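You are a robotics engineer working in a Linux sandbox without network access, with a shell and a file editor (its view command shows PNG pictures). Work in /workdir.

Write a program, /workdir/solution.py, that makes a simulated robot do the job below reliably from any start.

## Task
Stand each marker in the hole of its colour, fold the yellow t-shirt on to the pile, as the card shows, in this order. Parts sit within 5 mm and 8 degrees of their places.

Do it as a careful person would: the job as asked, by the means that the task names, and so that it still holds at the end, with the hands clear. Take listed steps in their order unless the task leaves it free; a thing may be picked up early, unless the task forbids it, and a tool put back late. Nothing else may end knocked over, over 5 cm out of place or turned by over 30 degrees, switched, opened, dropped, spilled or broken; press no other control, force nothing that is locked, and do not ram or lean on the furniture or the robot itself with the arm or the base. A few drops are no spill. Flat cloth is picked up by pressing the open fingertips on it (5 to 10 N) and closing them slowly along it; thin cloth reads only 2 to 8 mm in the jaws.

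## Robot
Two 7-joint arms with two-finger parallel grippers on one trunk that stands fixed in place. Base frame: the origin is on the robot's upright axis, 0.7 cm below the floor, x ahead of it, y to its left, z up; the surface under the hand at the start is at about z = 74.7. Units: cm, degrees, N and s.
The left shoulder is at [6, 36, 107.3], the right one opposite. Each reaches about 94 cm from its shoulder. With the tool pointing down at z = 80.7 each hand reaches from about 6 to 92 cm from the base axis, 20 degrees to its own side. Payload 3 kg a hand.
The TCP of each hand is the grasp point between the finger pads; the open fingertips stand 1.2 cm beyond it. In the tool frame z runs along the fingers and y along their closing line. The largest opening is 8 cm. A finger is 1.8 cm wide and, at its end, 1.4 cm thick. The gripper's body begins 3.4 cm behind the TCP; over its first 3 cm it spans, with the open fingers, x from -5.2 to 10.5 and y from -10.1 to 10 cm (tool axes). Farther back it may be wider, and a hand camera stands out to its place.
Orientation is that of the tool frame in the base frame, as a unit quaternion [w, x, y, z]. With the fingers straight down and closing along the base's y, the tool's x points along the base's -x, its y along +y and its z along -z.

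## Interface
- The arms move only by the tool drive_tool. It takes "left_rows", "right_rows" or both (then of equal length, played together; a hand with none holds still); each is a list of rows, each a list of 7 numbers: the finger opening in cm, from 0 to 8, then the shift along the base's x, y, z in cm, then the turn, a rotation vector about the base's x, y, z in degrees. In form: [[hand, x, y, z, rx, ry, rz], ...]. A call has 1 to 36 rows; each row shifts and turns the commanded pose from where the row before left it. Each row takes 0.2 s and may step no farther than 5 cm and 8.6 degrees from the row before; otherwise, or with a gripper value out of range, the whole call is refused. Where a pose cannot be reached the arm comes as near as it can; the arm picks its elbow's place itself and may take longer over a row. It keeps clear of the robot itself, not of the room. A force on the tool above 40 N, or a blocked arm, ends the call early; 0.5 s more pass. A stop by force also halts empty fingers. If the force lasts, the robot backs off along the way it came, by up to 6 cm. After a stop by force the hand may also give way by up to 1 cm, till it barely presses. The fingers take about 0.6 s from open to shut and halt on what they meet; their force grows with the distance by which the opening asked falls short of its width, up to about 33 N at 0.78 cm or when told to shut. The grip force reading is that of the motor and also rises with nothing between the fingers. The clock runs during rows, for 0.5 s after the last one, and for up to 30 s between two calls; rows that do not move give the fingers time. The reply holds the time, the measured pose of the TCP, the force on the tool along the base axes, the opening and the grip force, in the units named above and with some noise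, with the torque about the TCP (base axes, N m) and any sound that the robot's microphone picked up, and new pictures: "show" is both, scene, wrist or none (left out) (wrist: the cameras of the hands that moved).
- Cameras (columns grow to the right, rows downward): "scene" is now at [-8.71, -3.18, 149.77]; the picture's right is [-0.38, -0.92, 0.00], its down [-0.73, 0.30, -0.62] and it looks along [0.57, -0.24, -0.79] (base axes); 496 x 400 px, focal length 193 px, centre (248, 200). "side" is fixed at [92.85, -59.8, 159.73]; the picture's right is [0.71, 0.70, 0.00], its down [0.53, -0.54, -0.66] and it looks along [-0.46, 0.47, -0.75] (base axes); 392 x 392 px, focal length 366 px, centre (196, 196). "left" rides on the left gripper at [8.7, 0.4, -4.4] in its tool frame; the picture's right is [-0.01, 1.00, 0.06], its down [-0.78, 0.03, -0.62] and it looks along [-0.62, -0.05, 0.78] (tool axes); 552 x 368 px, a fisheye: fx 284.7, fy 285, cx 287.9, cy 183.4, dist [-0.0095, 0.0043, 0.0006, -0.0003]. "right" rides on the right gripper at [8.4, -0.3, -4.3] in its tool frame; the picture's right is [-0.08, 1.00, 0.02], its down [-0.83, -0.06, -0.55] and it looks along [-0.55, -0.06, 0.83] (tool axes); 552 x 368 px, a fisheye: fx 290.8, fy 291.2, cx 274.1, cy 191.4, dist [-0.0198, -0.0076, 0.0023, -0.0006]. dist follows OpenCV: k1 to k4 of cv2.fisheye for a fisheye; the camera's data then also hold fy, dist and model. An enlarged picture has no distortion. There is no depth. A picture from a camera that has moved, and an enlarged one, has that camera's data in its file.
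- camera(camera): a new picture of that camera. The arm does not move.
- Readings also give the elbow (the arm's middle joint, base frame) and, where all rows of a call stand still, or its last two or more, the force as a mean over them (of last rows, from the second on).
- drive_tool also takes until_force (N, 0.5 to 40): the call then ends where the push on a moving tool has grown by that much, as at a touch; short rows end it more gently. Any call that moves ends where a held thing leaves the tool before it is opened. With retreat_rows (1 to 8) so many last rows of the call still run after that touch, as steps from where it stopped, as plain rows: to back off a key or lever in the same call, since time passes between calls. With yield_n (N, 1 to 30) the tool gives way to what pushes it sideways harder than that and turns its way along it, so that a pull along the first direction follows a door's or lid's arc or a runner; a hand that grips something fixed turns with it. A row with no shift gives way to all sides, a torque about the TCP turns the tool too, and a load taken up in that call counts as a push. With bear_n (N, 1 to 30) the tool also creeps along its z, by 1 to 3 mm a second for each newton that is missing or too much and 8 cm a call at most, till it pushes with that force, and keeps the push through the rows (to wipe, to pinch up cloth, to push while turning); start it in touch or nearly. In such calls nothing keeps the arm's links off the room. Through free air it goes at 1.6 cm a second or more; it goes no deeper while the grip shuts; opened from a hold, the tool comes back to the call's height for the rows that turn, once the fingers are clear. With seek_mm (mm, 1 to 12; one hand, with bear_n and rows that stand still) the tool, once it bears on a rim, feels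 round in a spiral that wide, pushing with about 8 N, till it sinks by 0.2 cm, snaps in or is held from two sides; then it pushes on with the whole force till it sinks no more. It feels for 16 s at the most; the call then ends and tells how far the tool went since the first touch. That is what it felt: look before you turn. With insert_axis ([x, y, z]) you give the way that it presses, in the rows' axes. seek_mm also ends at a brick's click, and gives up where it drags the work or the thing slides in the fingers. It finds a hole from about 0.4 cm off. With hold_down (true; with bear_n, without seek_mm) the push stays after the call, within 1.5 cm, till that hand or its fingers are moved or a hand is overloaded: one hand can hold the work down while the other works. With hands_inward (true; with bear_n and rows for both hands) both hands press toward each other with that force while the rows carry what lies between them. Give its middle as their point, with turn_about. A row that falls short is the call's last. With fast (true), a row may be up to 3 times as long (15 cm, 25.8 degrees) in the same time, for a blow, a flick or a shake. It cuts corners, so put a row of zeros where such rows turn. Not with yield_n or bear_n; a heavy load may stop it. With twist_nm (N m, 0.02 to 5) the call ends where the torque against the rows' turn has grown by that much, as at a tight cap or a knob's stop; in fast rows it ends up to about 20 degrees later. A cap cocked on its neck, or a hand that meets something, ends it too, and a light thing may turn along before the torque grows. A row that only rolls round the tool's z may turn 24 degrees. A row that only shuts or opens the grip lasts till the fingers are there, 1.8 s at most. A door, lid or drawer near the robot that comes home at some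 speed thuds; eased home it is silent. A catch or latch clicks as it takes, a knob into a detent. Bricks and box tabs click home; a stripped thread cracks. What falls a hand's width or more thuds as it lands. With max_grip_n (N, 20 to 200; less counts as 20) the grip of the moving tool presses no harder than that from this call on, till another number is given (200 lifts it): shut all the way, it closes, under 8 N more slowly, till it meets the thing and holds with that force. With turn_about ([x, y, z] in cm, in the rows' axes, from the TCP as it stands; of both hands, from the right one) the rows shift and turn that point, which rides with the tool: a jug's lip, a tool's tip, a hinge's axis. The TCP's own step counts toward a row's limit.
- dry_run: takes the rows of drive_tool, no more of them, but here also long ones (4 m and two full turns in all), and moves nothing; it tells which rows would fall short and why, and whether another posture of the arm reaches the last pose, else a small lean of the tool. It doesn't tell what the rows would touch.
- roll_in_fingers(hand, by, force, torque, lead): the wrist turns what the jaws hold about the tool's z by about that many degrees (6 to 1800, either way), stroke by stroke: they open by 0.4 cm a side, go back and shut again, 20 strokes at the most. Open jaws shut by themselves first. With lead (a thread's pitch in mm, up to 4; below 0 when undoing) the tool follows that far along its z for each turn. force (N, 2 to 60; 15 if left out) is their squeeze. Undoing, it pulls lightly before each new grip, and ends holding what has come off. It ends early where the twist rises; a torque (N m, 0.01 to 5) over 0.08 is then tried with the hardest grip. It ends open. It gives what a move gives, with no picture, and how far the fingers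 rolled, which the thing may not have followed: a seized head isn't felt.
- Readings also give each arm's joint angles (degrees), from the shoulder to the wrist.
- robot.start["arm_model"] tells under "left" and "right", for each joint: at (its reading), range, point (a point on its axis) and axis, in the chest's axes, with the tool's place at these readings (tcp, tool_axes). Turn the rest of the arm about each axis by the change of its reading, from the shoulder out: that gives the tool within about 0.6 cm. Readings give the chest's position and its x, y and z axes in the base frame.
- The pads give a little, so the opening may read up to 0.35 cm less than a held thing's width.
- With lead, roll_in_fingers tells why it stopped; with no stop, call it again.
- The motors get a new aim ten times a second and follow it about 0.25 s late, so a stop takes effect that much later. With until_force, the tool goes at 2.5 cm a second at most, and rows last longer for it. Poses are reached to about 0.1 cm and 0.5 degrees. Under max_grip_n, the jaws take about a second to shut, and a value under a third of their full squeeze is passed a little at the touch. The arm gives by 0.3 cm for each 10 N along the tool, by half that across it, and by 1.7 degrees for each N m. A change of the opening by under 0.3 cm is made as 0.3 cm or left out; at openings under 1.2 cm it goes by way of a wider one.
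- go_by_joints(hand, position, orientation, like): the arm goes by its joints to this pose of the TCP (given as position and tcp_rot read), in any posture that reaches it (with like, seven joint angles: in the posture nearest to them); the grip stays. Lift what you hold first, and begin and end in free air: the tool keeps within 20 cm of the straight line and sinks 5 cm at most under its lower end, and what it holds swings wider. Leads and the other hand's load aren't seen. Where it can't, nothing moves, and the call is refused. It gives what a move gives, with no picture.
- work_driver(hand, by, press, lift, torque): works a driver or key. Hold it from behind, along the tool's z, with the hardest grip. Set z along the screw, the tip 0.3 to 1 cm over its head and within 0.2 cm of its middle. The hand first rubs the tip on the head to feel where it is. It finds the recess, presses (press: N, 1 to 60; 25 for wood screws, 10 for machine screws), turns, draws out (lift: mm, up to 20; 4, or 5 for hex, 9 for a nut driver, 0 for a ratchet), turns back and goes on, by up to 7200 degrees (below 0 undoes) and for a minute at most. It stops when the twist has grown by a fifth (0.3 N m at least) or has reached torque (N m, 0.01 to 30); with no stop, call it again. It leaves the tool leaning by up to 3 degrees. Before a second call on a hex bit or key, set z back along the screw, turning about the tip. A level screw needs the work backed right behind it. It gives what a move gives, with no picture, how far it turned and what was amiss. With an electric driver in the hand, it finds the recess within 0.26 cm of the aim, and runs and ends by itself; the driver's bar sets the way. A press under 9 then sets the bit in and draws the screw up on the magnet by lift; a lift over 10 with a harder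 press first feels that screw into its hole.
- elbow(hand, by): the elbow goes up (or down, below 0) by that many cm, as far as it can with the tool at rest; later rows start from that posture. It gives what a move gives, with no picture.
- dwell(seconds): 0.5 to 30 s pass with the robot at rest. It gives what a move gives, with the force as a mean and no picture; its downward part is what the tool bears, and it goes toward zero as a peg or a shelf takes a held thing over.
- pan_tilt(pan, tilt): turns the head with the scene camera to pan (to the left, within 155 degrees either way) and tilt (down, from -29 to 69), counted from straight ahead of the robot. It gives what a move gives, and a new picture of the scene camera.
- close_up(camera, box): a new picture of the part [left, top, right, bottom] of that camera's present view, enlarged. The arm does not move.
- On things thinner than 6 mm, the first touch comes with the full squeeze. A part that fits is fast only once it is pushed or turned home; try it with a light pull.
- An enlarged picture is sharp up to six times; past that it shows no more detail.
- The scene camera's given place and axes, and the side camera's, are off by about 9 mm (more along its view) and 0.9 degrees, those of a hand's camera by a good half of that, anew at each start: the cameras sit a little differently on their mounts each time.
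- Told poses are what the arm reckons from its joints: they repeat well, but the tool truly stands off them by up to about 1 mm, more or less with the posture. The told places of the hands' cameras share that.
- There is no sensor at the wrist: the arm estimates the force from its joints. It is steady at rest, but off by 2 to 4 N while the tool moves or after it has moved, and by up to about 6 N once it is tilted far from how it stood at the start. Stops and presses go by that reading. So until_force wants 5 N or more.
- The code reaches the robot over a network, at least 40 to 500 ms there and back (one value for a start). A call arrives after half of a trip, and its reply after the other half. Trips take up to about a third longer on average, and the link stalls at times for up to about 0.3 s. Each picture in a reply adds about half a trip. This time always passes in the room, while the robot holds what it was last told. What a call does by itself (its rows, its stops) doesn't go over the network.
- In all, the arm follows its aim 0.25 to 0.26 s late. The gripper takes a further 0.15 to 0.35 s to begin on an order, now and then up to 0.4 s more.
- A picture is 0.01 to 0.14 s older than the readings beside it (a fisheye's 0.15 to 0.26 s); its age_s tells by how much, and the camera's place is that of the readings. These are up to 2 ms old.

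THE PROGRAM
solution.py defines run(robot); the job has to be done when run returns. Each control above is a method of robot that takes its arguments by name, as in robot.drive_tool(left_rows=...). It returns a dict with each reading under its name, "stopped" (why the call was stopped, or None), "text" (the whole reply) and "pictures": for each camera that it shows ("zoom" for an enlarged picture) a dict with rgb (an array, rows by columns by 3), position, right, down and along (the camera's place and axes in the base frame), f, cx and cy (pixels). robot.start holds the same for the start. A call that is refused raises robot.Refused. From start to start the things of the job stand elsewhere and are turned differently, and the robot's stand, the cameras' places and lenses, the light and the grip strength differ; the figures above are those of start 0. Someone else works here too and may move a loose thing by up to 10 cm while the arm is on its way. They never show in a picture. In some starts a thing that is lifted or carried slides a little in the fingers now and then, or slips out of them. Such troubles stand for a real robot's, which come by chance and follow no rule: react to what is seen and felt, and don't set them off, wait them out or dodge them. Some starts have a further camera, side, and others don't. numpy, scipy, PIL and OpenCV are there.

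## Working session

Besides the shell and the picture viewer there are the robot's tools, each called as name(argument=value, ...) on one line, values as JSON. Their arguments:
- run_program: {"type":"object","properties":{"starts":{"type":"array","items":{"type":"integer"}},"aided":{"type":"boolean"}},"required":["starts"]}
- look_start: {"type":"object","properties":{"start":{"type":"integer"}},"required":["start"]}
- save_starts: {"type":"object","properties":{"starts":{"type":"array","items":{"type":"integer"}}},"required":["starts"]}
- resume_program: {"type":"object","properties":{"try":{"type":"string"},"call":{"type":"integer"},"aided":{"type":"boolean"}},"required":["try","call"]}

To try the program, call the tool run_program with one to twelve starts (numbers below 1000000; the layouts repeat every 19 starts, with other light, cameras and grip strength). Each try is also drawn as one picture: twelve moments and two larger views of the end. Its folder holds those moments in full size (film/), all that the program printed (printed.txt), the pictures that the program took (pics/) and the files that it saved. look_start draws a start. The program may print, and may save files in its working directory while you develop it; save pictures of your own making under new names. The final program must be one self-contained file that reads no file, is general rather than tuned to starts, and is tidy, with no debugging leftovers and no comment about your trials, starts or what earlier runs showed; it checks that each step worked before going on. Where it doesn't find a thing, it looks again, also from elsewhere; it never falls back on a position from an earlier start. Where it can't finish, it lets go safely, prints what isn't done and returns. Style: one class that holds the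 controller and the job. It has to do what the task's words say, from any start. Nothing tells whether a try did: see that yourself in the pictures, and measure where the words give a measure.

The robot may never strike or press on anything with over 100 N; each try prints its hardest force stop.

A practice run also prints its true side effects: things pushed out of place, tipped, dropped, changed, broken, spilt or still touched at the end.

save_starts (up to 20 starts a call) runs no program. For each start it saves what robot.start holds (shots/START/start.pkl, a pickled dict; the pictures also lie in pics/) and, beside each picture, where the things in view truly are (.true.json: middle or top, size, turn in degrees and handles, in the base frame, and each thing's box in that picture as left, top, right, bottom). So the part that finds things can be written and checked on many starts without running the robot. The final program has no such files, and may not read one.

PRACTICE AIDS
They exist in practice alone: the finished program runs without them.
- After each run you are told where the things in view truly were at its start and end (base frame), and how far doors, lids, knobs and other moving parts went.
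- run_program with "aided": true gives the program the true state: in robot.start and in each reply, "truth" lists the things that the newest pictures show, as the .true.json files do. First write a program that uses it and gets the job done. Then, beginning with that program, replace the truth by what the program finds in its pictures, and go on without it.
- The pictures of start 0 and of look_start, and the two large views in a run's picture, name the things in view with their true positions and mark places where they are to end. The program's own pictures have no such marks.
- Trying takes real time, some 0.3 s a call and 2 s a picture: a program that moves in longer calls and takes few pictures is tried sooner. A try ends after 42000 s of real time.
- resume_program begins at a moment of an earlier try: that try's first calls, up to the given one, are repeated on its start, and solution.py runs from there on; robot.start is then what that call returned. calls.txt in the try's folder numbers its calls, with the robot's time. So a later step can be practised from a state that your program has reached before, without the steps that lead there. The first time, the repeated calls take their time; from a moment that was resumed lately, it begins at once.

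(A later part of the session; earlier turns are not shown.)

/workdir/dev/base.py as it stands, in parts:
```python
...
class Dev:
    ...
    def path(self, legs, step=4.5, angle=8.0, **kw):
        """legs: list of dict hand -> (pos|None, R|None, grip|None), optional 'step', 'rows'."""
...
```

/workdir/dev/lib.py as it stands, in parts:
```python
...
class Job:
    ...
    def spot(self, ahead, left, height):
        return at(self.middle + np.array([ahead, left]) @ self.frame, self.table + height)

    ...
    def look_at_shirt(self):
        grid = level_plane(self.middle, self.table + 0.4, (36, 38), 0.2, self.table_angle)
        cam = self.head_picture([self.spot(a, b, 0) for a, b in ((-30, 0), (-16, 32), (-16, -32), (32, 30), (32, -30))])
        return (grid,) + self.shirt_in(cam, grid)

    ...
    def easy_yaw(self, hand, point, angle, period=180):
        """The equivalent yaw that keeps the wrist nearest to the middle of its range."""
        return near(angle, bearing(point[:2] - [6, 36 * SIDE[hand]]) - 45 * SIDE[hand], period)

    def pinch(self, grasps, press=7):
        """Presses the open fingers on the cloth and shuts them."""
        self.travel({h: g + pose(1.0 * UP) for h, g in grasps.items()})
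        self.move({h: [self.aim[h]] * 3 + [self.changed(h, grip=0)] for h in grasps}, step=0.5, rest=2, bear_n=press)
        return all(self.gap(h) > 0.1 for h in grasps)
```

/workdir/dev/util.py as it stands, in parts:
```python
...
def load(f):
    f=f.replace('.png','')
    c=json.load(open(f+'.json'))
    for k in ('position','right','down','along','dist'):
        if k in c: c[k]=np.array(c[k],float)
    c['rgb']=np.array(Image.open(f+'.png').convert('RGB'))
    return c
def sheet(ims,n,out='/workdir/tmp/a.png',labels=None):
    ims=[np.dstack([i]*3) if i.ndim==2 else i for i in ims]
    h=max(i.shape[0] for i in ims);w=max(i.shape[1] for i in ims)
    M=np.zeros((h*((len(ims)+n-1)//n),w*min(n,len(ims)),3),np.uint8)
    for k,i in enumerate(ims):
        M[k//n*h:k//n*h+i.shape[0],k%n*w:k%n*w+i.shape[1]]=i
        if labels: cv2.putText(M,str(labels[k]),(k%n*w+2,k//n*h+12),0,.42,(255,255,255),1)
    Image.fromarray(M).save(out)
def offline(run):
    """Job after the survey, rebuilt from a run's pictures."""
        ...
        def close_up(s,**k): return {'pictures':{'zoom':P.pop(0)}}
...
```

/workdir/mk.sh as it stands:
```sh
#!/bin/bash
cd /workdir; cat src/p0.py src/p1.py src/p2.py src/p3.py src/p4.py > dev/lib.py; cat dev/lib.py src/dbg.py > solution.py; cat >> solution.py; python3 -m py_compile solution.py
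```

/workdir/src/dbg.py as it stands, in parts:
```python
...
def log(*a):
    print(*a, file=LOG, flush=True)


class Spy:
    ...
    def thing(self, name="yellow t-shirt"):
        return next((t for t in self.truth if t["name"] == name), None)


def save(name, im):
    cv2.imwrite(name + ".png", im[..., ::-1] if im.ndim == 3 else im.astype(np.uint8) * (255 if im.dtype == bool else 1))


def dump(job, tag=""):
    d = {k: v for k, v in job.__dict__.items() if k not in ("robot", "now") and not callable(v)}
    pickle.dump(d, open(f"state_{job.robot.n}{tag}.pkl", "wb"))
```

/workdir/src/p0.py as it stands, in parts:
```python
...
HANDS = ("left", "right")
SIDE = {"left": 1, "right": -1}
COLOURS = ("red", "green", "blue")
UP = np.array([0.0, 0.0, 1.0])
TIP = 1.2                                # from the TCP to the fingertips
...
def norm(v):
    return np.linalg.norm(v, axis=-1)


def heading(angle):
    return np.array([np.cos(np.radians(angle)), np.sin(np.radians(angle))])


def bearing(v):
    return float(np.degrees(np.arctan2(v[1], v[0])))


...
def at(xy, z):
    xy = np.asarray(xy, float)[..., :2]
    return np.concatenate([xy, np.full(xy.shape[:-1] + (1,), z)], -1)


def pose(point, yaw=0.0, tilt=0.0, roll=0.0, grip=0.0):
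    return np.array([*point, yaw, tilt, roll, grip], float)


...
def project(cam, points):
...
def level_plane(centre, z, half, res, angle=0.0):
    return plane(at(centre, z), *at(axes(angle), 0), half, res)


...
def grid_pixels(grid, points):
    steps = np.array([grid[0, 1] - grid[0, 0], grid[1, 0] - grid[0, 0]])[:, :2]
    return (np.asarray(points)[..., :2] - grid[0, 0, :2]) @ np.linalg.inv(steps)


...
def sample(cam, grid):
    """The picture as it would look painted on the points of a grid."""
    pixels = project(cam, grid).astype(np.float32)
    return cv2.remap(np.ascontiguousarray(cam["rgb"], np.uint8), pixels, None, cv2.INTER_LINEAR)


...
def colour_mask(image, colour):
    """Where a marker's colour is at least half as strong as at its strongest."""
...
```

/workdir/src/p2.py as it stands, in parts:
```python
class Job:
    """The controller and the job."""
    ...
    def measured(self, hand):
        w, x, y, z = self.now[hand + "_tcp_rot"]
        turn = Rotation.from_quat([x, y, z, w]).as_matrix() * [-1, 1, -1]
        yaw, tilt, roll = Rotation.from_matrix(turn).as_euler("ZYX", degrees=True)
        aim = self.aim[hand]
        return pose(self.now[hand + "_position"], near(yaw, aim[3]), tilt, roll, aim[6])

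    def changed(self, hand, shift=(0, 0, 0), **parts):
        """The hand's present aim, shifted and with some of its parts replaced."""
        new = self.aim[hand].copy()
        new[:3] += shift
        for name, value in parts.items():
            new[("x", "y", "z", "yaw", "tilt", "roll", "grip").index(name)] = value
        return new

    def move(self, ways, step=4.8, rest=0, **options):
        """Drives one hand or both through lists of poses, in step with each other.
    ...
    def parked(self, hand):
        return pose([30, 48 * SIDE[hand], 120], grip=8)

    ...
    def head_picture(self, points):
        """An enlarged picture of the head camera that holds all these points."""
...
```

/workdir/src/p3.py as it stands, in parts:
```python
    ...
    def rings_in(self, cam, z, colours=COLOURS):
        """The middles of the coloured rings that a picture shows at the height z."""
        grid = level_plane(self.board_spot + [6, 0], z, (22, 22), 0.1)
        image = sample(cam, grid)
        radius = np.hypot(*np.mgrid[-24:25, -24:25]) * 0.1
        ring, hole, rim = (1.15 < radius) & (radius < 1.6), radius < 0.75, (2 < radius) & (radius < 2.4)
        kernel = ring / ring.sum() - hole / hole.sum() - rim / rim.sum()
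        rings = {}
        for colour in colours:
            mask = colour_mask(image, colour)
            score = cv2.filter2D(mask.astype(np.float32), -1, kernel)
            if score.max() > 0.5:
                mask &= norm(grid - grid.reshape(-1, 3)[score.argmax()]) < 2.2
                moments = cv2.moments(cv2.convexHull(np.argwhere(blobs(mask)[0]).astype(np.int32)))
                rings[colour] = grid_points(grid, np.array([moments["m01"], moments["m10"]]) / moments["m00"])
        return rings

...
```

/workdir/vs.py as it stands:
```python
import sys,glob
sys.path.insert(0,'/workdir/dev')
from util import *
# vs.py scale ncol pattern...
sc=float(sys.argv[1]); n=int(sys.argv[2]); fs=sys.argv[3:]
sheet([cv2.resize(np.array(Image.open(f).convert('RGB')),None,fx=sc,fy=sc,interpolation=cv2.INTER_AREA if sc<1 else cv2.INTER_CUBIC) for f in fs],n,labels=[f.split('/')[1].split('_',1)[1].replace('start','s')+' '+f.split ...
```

View /workdir/tmp/a.png

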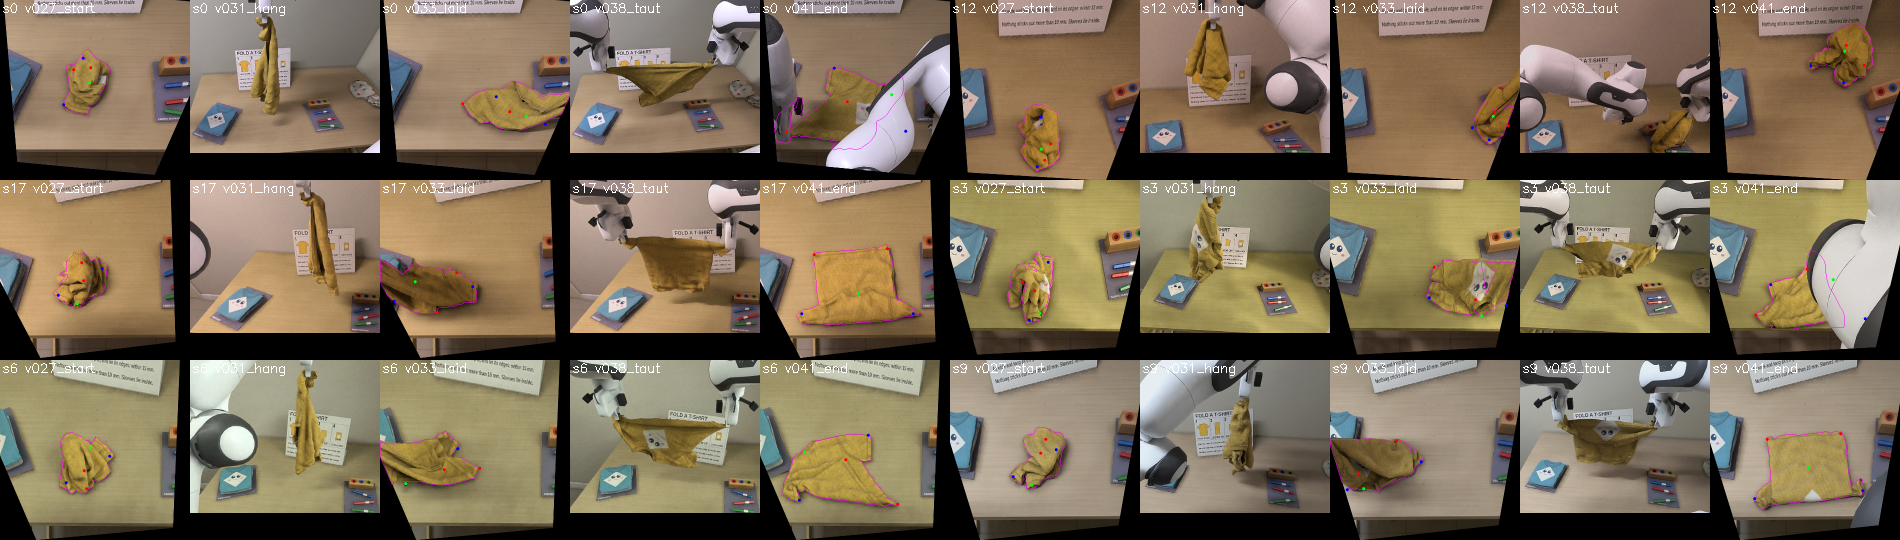

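```bash
cd /workdir/dev; python3 - <<'E'
from util import *; from lib import *
np.set_printoptions(precision=2,suppress=True,linewidth=200)
ims=[load(sorted(glob.glob(f'../runs/009_start{s}/pics/*.png'))[-1])['rgb'][60:330,70:430] for s in (17,9,6)]
ims=[cv2.resize(i,None,fx=1.6,fy=1.6,interpolation=cv2.INTER_CUBIC) for i in ims]
for s in (4,13):
    j=offline(f'../runs/009_start{s}')
    print(j.board_spot,j.table,j.mount)
    for c in j.views['right']: print(list(j.rings_in(c,j.table+4.8)),end='')
    grid = level_plane(j.board_spot + [6, 0], j.table+4.8, (12, 12), 0.1)
    im=sample(j.views['right'][0],grid); ims.append(np.hstack([im,np.dstack([colour_mask(im,c) for c in COLOURS]).astype(np.uint8)*255]))
sheet(ims,3)
E
```

```text
[ 45.2 -39.4] 74.33558081137383 {'left': array([-0.  ,  0.  , -0.01, -0.76, -0.02,  0.81]), 'right': array([ 0.01,  0.  ,  0.  , -0.37,  0.26,  0.49]), 'scene': array([-0.  ,  0.01,  0.01,  0.06,  0.2 ,  1.52])}
[][][][][][ 47.2 -35.8] 73.46486600038719 {'left': array([ 0.  , -0.  , -0.01,  0.15, -0.02,  0.03]), 'right': array([ 0.01,  0.01,  0.  , -0.82, -0.27,  0.17]), 'scene': array([ 0.  ,  0.  , -0.01, -0.19,  0.08,  1.22])}
[][][][][]
```

View /workdir/tmp/a.png

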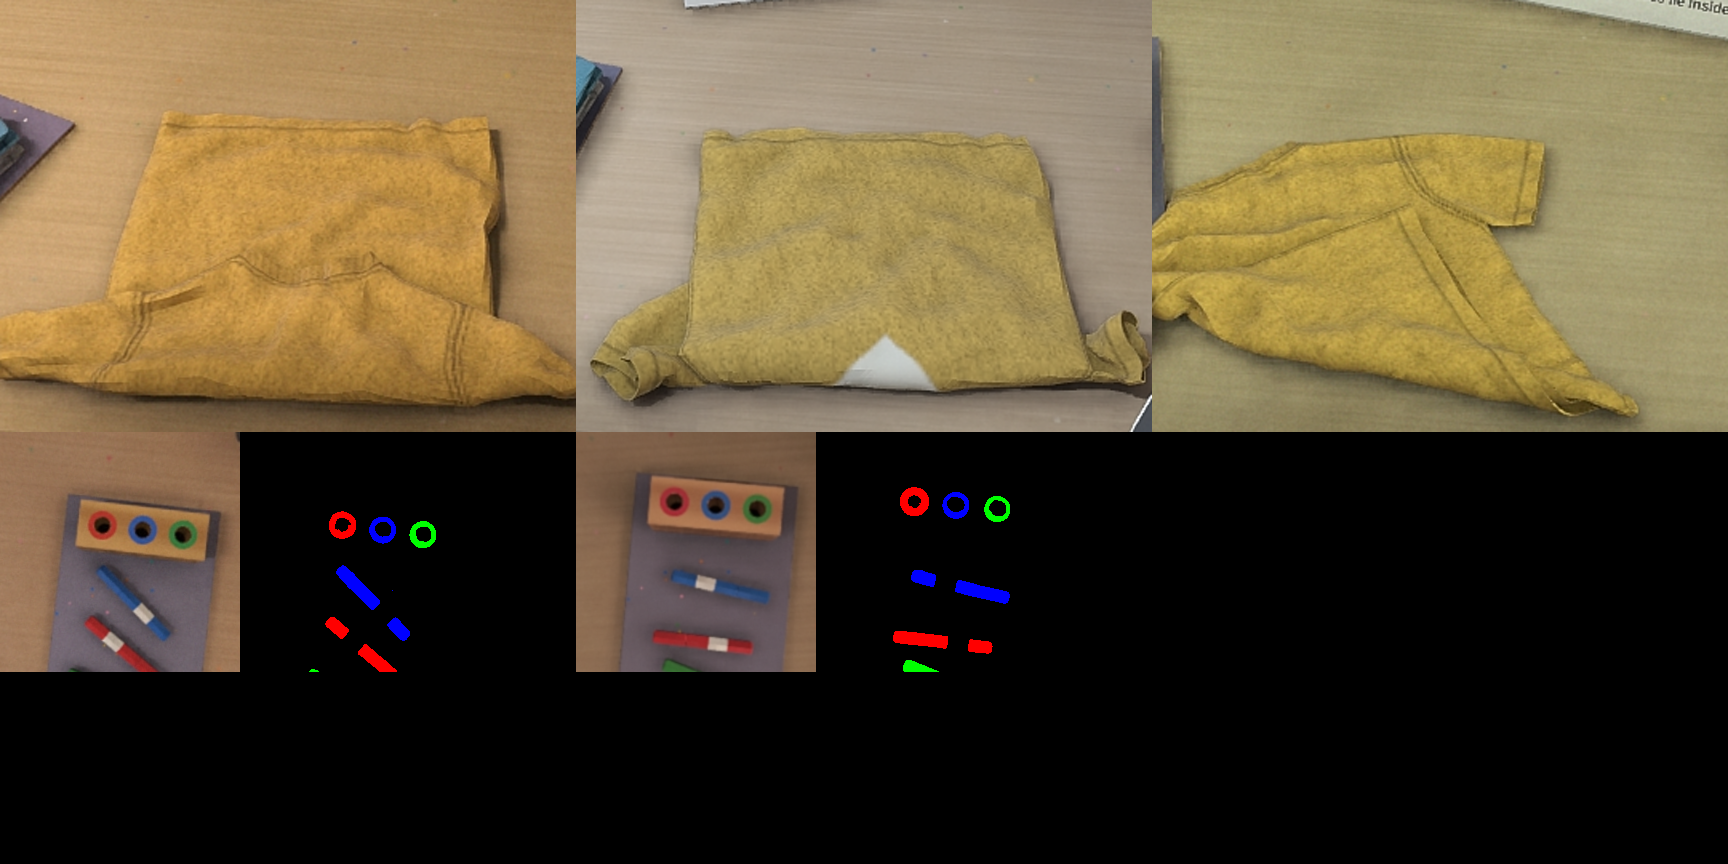

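```bash
cd /workdir; sed -i 's/(1.15 < radius) \& (radius < 1.6), radius < 0.75, (2 < radius) \& (radius < 2.4)/(1.0 < radius) \& (radius < 1.4), radius < 0.65, (1.95 < radius) \& (radius < 2.4)/; s/if score.max() > 0.5:/if score.max() > 0.4:/' src/p3.py
cat >> src/dbg.py <<'E'


def restore(robot, blob):
    import zlib, base64
    spy = Spy(robot)
    if "left_position" not in spy.start:
        spy.start = {**spy.start, **spy.dwell(seconds=0.5)}
    j = Job(spy)
    j.__dict__.update(pickle.loads(zlib.decompress(base64.b85decode(blob))))
    for h in HANDS: j.aim[h] = j.measured(h)
    return j


def shot(j, tag):
    grid, im, m, w = j.look_at_shirt(); t = j.robot.thing(); log(tag, t)
    im = im.copy()
    for i, c in enumerate(t['own_corners'] + [t['neck']] if t else []):
        cv2.circle(im, tuple(grid_pixels(grid, np.array(c)).round().astype(int).tolist()), 2, [(255,0,0),(255,0,0),(0,0,255),(0,0,255),(0,255,0)][i], -1)
    save(f'v{j.robot.n:03d}_{tag}', im)
    return grid, m, t


def air(j, tag):
    c = j.head_picture([j.spot(-5, b, h) for b in (-32, 32) for h in (0, 58)]); log(tag, j.robot.thing()); save(f'v{j.robot.n:03d}_{tag}', cv2.resize(c['rgb'], (380, 306)))


def peek(j, tag, p, half, cam="side"):
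    c = j.side if cam == "side" else j.head
    H, W = c["rgb"].shape[:2]; u, v = project(c, p); r = min(half * c["f"] / norm(np.asarray(p) - c["position"]), W / 2)
    u = np.clip(u, r, W - r); v = np.clip(v, r * H / W, H - r * H / W)
    z = j.robot.close_up(camera=cam, box=[int(u - r), int(v - r * H / W), int(u + r), int(v + r * H / W)])["pictures"]["zoom"]
    save(f'v{j.robot.n:03d}_{tag}', cv2.resize(z['rgb'], (380, int(380 * H / W))))
E
cat > blob.py <<'E'
import sys,pickle,zlib,base64,glob
sys.path.insert(0,'/workdir/dev')
from util import load
d=pickle.load(open(sys.argv[1],'rb'))
d.pop('views',None)
if 'side' not in d:
    try: d['side']=load(sys.argv[1].rsplit('/',1)[0]+'/pics/000_side')
    except Exception: pass
print('BLOB=',repr(base64.b85encode(zlib.compress(pickle.dumps(d))).decode()))
E
(python3 blob.py runs/009_start17/state_41.pkl; cat <<'E'
def run(robot):
    j=restore(robot,BLOB)
    H={'right':np.array([65.1,4.9]),'left':np.array([66.1,34.2])}
    G={}
    for h in HANDS:
        out=heading(45*SIDE[h]); p=H[h]-2.2*out
        G[h]=pose(at(p,j.table+TIP+.3),j.easy_yaw(h,p,bearing(out)),grip=3.6)
    log(G,j.middle)
    j.pinch(G)
    D=norm(G['left'][:2]-G['right'][:2])
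    def both(a,z,d): return {h:pose(j.spot(a,SIDE[h]*d/2,z),G[h][3]) for h in HANDS}
    def way(*L): return {h:[l[h] for l in L] for h in HANDS}
    j.move(way(both(10,12,D),both(8,46,D),both(19,46,D+.5)),rest=2)
    air(j,'hang'); peek(j,'hang',j.spot(19,0,22),30)
    j.move(way(both(18,41,D),both(11,36,D),both(-19,6,D),both(-23,2.5,D)),step=3.5)
    peek(j,'laid',j.spot(-5,0,0),28)
    j.move({k:[j.changed(k,grip=4)]*3+[j.changed(k,18*UP,grip=4),j.parked(k)] for k in HANDS})
    shot(j,'end'); dump(j)
E
) | ./mk.sh
```

```text
(no output)
```

resume_program(try="runs/009_start17", call=41, aided=true)

```text
start 17: the program ran to its end; ended at 109 s after 9 calls; force stops 0; side effects: none; picture: runs/010_start17/film.png
truly, at the start (base frame, cm): fabric marker middle [48.6, -16.5, 74.6], turned -164.0 degrees; fabric marker middle [53.7, -14.5, 74.6], turned 14.0 degrees; fabric marker middle [43.9, -14.2, 74.6], turned 5.0 degrees; yellow t-shirt middle [53.7, 24.0, 76.4], its own corners (two of the hem, then the upper outer ends) [[61.6, 23.6, 73.4], [54.4, 23.5, 73.4], [49.9, 34.3, 73.4], [58.3, 15.7, 73.4]], the middle of its top edge [45.6, 27.1, 73.8], 20% lying open; marker stand middle [61.5, -16.3, 76.0], turned -95.0 degrees; marker board middle [52.4, -15.6, 73.6], turned -95.0 degrees; tea towel middle [64.3, -58.1, 75.0], its own corners [[52.2, -61.0, 73.4], [61.5, -57.1, 73.4], [71.3, -65.1, 73.4], [62.7, -47.5, 73.4]], 24% lying open
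truly, at the end (base frame, cm): fabric marker middle [48.6, -16.5, 74.6], turned -164.0 degrees; fabric marker middle [53.7, -14.5, 74.6], turned 14.0 degrees; fabric marker middle [43.9, -14.2, 74.6], turned 5.0 degrees; yellow t-shirt middle [64.3, 6.6, 76.2], its own corners (two of the hem, then the upper outer ends) [[68.8, -0.3, 74.3], [75.4, 7.2, 73.6], [53.0, 11.9, 73.4], [58.9, -2.2, 74.3]], the middle of its top edge [74.7, 4.7, 74.3], 20% lying open
```

```bash
cd /workdir; d=$(ls -d runs/* | tail -1); tail -3 $d/calls.txt; grep "drive" $d/log.txt | cut -c1-250; python3 vs.py 1.1 4 $d/v*.png
```

```text
48 106.6 s close_up
49 108.6 s drive_tool
50 108.8 s close_up
#1 t=96.7 real=14 drive_tool travel<pinch<run l[64.42, 32.7, 75.92] F[-1.7, 0.0, 1.7] gap3.6 q[7, 37, -3, 117, 4, 26, -134] r[63.53, 6.35, 75.87] F[1.3, -0.2, 0.3] gap3.56 q[33, 54, 4, 83, -5, 43, -96] 
#2 t=101.6 real=72 drive_tool pinch<run<<module> l[64.47, 32.57, 74.75] F[-1.3, -0.8, 7.4] gap0.0 q[6, 39, -2, 117, 4, 25, -134] r[63.57, 6.43, 74.84] F[2.5, 0.5, 6.3] gap0.34 q[33, 56, 4, 82, -5, 42, -96] 
#3 t=104.9 real=104 drive_tool run<<module><_run_code l[71.15, 30.52, 119.08] F[-2.6, -0.8, 1.4] gap0.0 q[5, 18, 0, 76, 0, 86, -130] r[66.91, 4.25, 118.93] F[1.4, 0.0, -0.4] gap0.34 q[31, 49, 8, 27, -6, 105, -100] 
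#6 t=106.5 real=120 drive_tool run<<module><_run_code l[73.33, 30.12, 117.48] F[1.1, 1.9, -0.1] gap0.0 q[8, 23, -4, 72, 1, 85, -131] r[67.09, 4.2, 118.76] F[1.2, 0.3, -0.2] gap0.34 q[31, 49, 7, 27, -6, 105, -100] 
#8 t=108.6 real=142 drive_tool run<<module><_run_code l[73.26, 30.15, 121.95] F[-1.1, -1.6, 2.5] gap4.0 q[8, 25, -4, 62, 2, 93, -131] r[66.99, 4.09, 118.95] F[1.1, 0.7, -0.1] gap4.06 q[32, 47, 4, 30, -3, 103, -101] 
```

View /workdir/tmp/a.png

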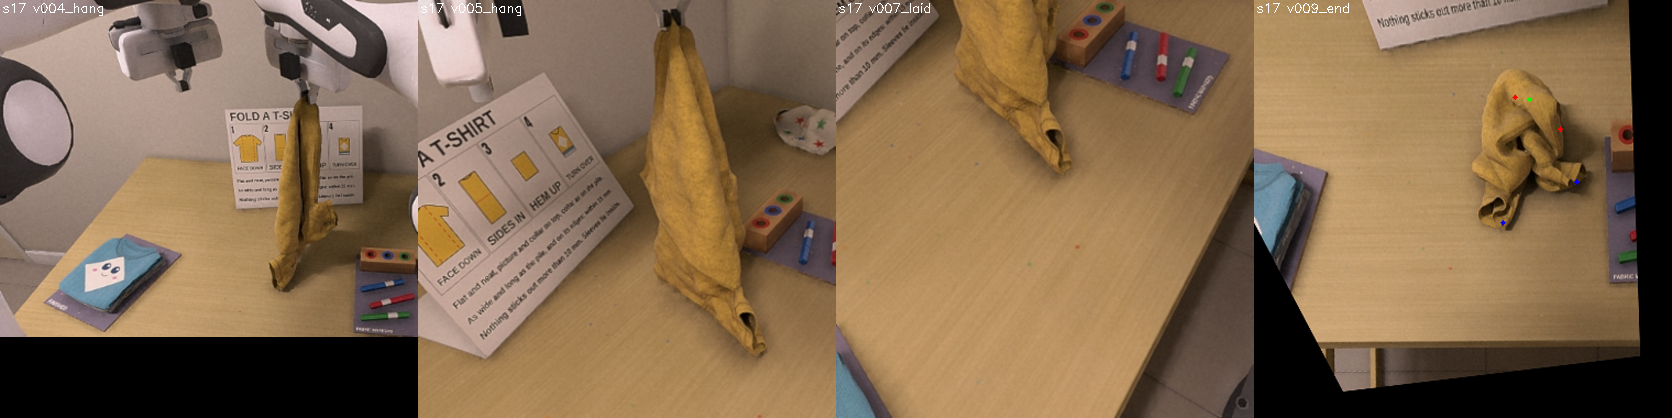

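```bash
cd /workdir && ls && wc -l src/* && cat mk.sh && cat src/p0.py
```

```text
__pycache__
blob.py
dev
mk.sh
mont.py
pics
runs
shots
solution.py
src
start0
tmp
vs.py
   75 src/dbg.py
  244 src/p0.py
    0 src/p1.py
  267 src/p2.py
  255 src/p3.py
   53 src/p4.py
  894 total
#!/bin/bash
cd /workdir; cat src/p0.py src/p1.py src/p2.py src/p3.py src/p4.py > dev/lib.py; cat dev/lib.py src/dbg.py > solution.py; cat >> solution.py; python3 -m py_compile solution.py
"""Stands three markers in their stand, then folds a t-shirt on to a pile.

Lengths are in cm and angles in degrees, in the robot's base frame. A hand's
pose is the vector (x, y, z, yaw, tilt, roll, finger opening); with all three
angles zero the fingers point down and close along y.
"""
import cv2
import numpy as np
from scipy import ndimage, optimize
from scipy.spatial.transform import Rotation

HANDS = ("left", "right")
SIDE = {"left": 1, "right": -1}
COLOURS = ("red", "green", "blue")
UP = np.array([0.0, 0.0, 1.0])
TIP = 1.2                                # from the TCP to the fingertips
HAND_CAMERA = np.array([8.5, 0.0, -4.3])  # in the tool frame
MARKER_TILT = 30                         # lean of the hand that takes a marker


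# ---------------------------------------------------------------- geometry

def unit(v):
    v = np.asarray(v, float)
    return v / (np.linalg.norm(v, axis=-1, keepdims=True) + 1e-12)


def norm(v):
    return np.linalg.norm(v, axis=-1)


def heading(angle):
    return np.array([np.cos(np.radians(angle)), np.sin(np.radians(angle))])


def bearing(v):
    return float(np.degrees(np.arctan2(v[1], v[0])))


def axes(angle):
    """Rows: the direction of that angle and the direction to its left."""
    return np.array([heading(angle), heading(angle + 90)])


def near(angle, wanted, period=360):
    """The equivalent of an angle that lies nearest to the wanted one."""
    return wanted + (angle - wanted + period / 2) % period - period / 2


def at(xy, z):
    xy = np.asarray(xy, float)[..., :2]
    return np.concatenate([xy, np.full(xy.shape[:-1] + (1,), z)], -1)


def pose(point, yaw=0.0, tilt=0.0, roll=0.0, grip=0.0):
    return np.array([*point, yaw, tilt, roll, grip], float)


def tool_axes(angles):
    turn = Rotation.from_euler("ZYX", angles, degrees=True)
    return turn.as_matrix() * [-1, 1, -1]


def box_points(along, across, step=1.0):
    a = np.linspace(*along, int(np.ptp(along) / step) + 2)
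    b = np.linspace(*across, int(np.ptp(across) / step) + 2)
    return np.stack(np.meshgrid(a, b), -1).reshape(-1, 2)


# ----------------------------------------------------------------- cameras

def camera_axes(cam):
    return np.array([cam["right"], cam["down"], cam["along"]], float)


def fisheye_factor(cam, angle):
    return 1 + sum(k * angle ** (2 * i + 2) for i, k in enumerate(cam["dist"]))


def project(cam, points):
    local = (np.asarray(points, float) - cam["position"]) @ camera_axes(cam).T
    x, y, z = np.moveaxis(local, -1, 0)
    if cam.get("model") == "fisheye":
        radius = np.hypot(x, y) + 1e-9
        angle = np.arctan2(radius, z)
        scale = angle * fisheye_factor(cam, angle) / radius
    else:
        scale = 1 / np.maximum(z, 1e-3)
    return np.stack([cam["cx"] - 0.5 + cam["f"] * x * scale,
                     cam["cy"] - 0.5 + cam.get("fy", cam["f"]) * y * scale], -1)


def rays(cam, pixels):
    pixels = np.asarray(pixels, float)
    x = (pixels[..., 0] + 0.5 - cam["cx"]) / cam["f"]
    y = (pixels[..., 1] + 0.5 - cam["cy"]) / cam.get("fy", cam["f"])
    z = np.ones_like(x)
    if cam.get("model") == "fisheye":
        angle = radius = np.hypot(x, y) + 1e-9
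        for _ in range(6):
            angle = radius / fisheye_factor(cam, angle)
        x, y, z = x * np.sin(angle) / radius, y * np.sin(angle) / radius, np.cos(angle)
    return unit(np.stack([x, y, z], -1) @ camera_axes(cam))


def to_height(cam, points, z):
    """Slides points along their lines of sight to the height z."""
    sight = np.asarray(points, float) - cam["position"]
    return cam["position"] + sight * ((z - cam["position"][2]) / sight[..., 2])[..., None]


def remounted(cam, error):
    """A camera corrected by a turn (rad) and a shift in its own axes."""
    old = camera_axes(cam)
    new = Rotation.from_rotvec(error[:3]).as_matrix().T @ old
    return dict(cam, position=np.asarray(cam["position"], float) + error[3:] @ old,
                right=new[0], down=new[1], along=new[2])


def triangulate(cams, pixels, seen):
    """Points nearest to their rays, and the angles by which the rays miss."""
    origin = np.array([c["position"] for c in cams])[:, None]
    sight = np.array([rays(c, p) for c, p in zip(cams, pixels)])
    across = (np.eye(3) - sight[..., None] * sight[..., None, :]) * seen[..., None, None]
    points = np.linalg.solve(across.sum(0), (across @ origin[..., None]).sum(0))[..., 0]
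    miss = (across @ unit(points - origin)[..., None])[..., 0]
    return points, miss


# ---------------------------------------------------------------- pictures

def plane(centre, up, left, half, res):
    """A grid of points on a plane, laid out like a picture."""
    a = np.arange(half[0], -half[0], -res)[:, None, None]
    b = np.arange(half[1], -half[1], -res)[None, :, None]
    return np.asarray(centre, float) + a * np.asarray(up) + b * np.asarray(left)


def level_plane(centre, z, half, res, angle=0.0):
    return plane(at(centre, z), *at(axes(angle), 0), half, res)


def grid_points(grid, pixels):
    steps = np.array([grid[0, 1] - grid[0, 0], grid[1, 0] - grid[0, 0]])
    return grid[0, 0] + np.asarray(pixels, float) @ steps


def grid_pixels(grid, points):
    steps = np.array([grid[0, 1] - grid[0, 0], grid[1, 0] - grid[0, 0]])[:, :2]
    return (np.asarray(points)[..., :2] - grid[0, 0, :2]) @ np.linalg.inv(steps)


def grid_values(grid, image, points):
    columns, rows = np.moveaxis(grid_pixels(grid, points), -1, 0)
    return ndimage.map_coordinates(image, [rows, columns], order=1, mode="nearest", output=float)


def sample(cam, grid):
    """The picture as it would look painted on the points of a grid."""
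    pixels = project(cam, grid).astype(np.float32)
    return cv2.remap(np.ascontiguousarray(cam["rgb"], np.uint8), pixels, None, cv2.INTER_LINEAR)


def log_colours(image, blur=1.0):
    smooth = cv2.GaussianBlur(image.astype(np.float32), (0, 0), blur)
    return np.moveaxis(np.log(smooth + 4), -1, 0)


def colour_mask(image, colour):
    """Where a marker's colour is at least half as strong as at its strongest."""
    r, g, b = log_colours(image, 0.7)
    score, plain, least = {
        "red": (np.minimum(r - g, r - b) - 0.3 * np.maximum(g - b, 0), 0.15, 0.38),
        "green": (np.minimum(g - r, g - b), -0.08, 0.07),
        "blue": (np.minimum(b - r, 1.5 * (b - g)), 0.05, 0.2)}[colour]
    strongest = cv2.erode(score, np.ones((5, 5), np.uint8)).max()
    return (score > max(least, plain + 0.45 * (strongest - plain))) & (image.max(-1) > 18)


def blobs(mask, least=1):
    """The connected parts of a mask, the largest first."""
    labels, _ = ndimage.label(mask)
    sizes = np.bincount(labels.ravel())[1:]
    return [labels == i + 1 for i in np.argsort(-sizes)[:12] if sizes[i] >= least]


def morph(mask, operation, radius):
    disc = cv2.getStructuringElement(cv2.MORPH_ELLIPSE, (2 * radius + 1,) * 2)
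    return cv2.morphologyEx(mask.astype(np.uint8), operation, disc) > 0


def signed_distance(mask, res):
    """The distance to a mask's edge, positive inside it."""
    inside = cv2.distanceTransform(mask.astype(np.uint8), cv2.DIST_L2, 5)
    outside = cv2.distanceTransform((~mask).astype(np.uint8), cv2.DIST_L2, 5)
    return np.clip(np.where(mask, inside - 0.5, 0.5 - outside) * res, -200, 200)


def track_features(cams, grid, patch=11, reach=34):
    """Pixels at which several pictures show the same spots near a plane."""
    views = []
    for cam in cams:
        grey = log_colours(sample(cam, grid), 1.2).mean(0)
        views.append(grey - cv2.GaussianBlur(grey, (0, 0), 10))
    edge = patch + reach
    inner = np.zeros(views[0].shape, np.uint8)
    inner[edge:-edge, edge:-edge] = 1
    spots = cv2.goodFeaturesToTrack(views[0], 90, 0.004, 11, mask=inner, blockSize=7)
    spots = np.zeros((0, 2), int) if spots is None else spots[:, 0].astype(int)
    found = np.tile(spots.astype(float), (len(cams), 1, 1))
    seen = np.zeros(found.shape[:2])
    seen[0] = 1
    for n, (x, y) in enumerate(spots):
        template = views[0][y - patch:y + patch + 1, x - patch:x + patch + 1]
        for k in range(1, len(cams)):
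            window = views[k][y - edge:y + edge + 1, x - edge:x + edge + 1]
            score = cv2.matchTemplate(window, template, cv2.TM_CCOEFF_NORMED)
            _, best, _, (u, v) = cv2.minMaxLoc(score[1:-1, 1:-1])
            lines = np.array([score[v + 1, u:u + 3], score[v:v + 3, u + 1]])
            fine = lines @ [0.5, 0, -0.5] / np.minimum(lines @ [1, -2, 1], -1e-6)
            found[k, n] += np.array([u, v]) + 1 - reach + np.clip(fine, -1, 1)
            seen[k, n] = best > 0.86
    keep = seen.sum(0) >= 3
    pixels = np.array([project(c, grid_points(grid, f)) for c, f in zip(cams, found)])
    return pixels[:, keep], seen[:, keep]


def bar_of(grid, mask):
    """A marker among the blobs of its colour: its foot and its cap end.

    The white band splits it into a long part (the cap) and a short one.
    """
    cell = norm(grid[0, 1] - grid[0, 0]) ** 2
    parts = [grid[b] for b in blobs(morph(mask, cv2.MORPH_CLOSE, 2), 1.0 / cell)]
    for i, cap in enumerate(parts):
        for foot in parts[i + 1:]:
            both = np.concatenate([cap, foot])
            middle = both.mean(0)
            _, spread, directions = np.linalg.svd(both - middle, full_matrices=False)
            axis = directions[0] * np.sign(directions[0] @ (cap.mean(0) - middle))
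            low, high = np.percentile((both - middle) @ axis, [0.3, 99.7])
            if 8 < high - low < 15.5 and spread[1] / np.sqrt(len(both)) < 0.75:
                return np.array([middle + low * axis, middle + high * axis])
    return None
```

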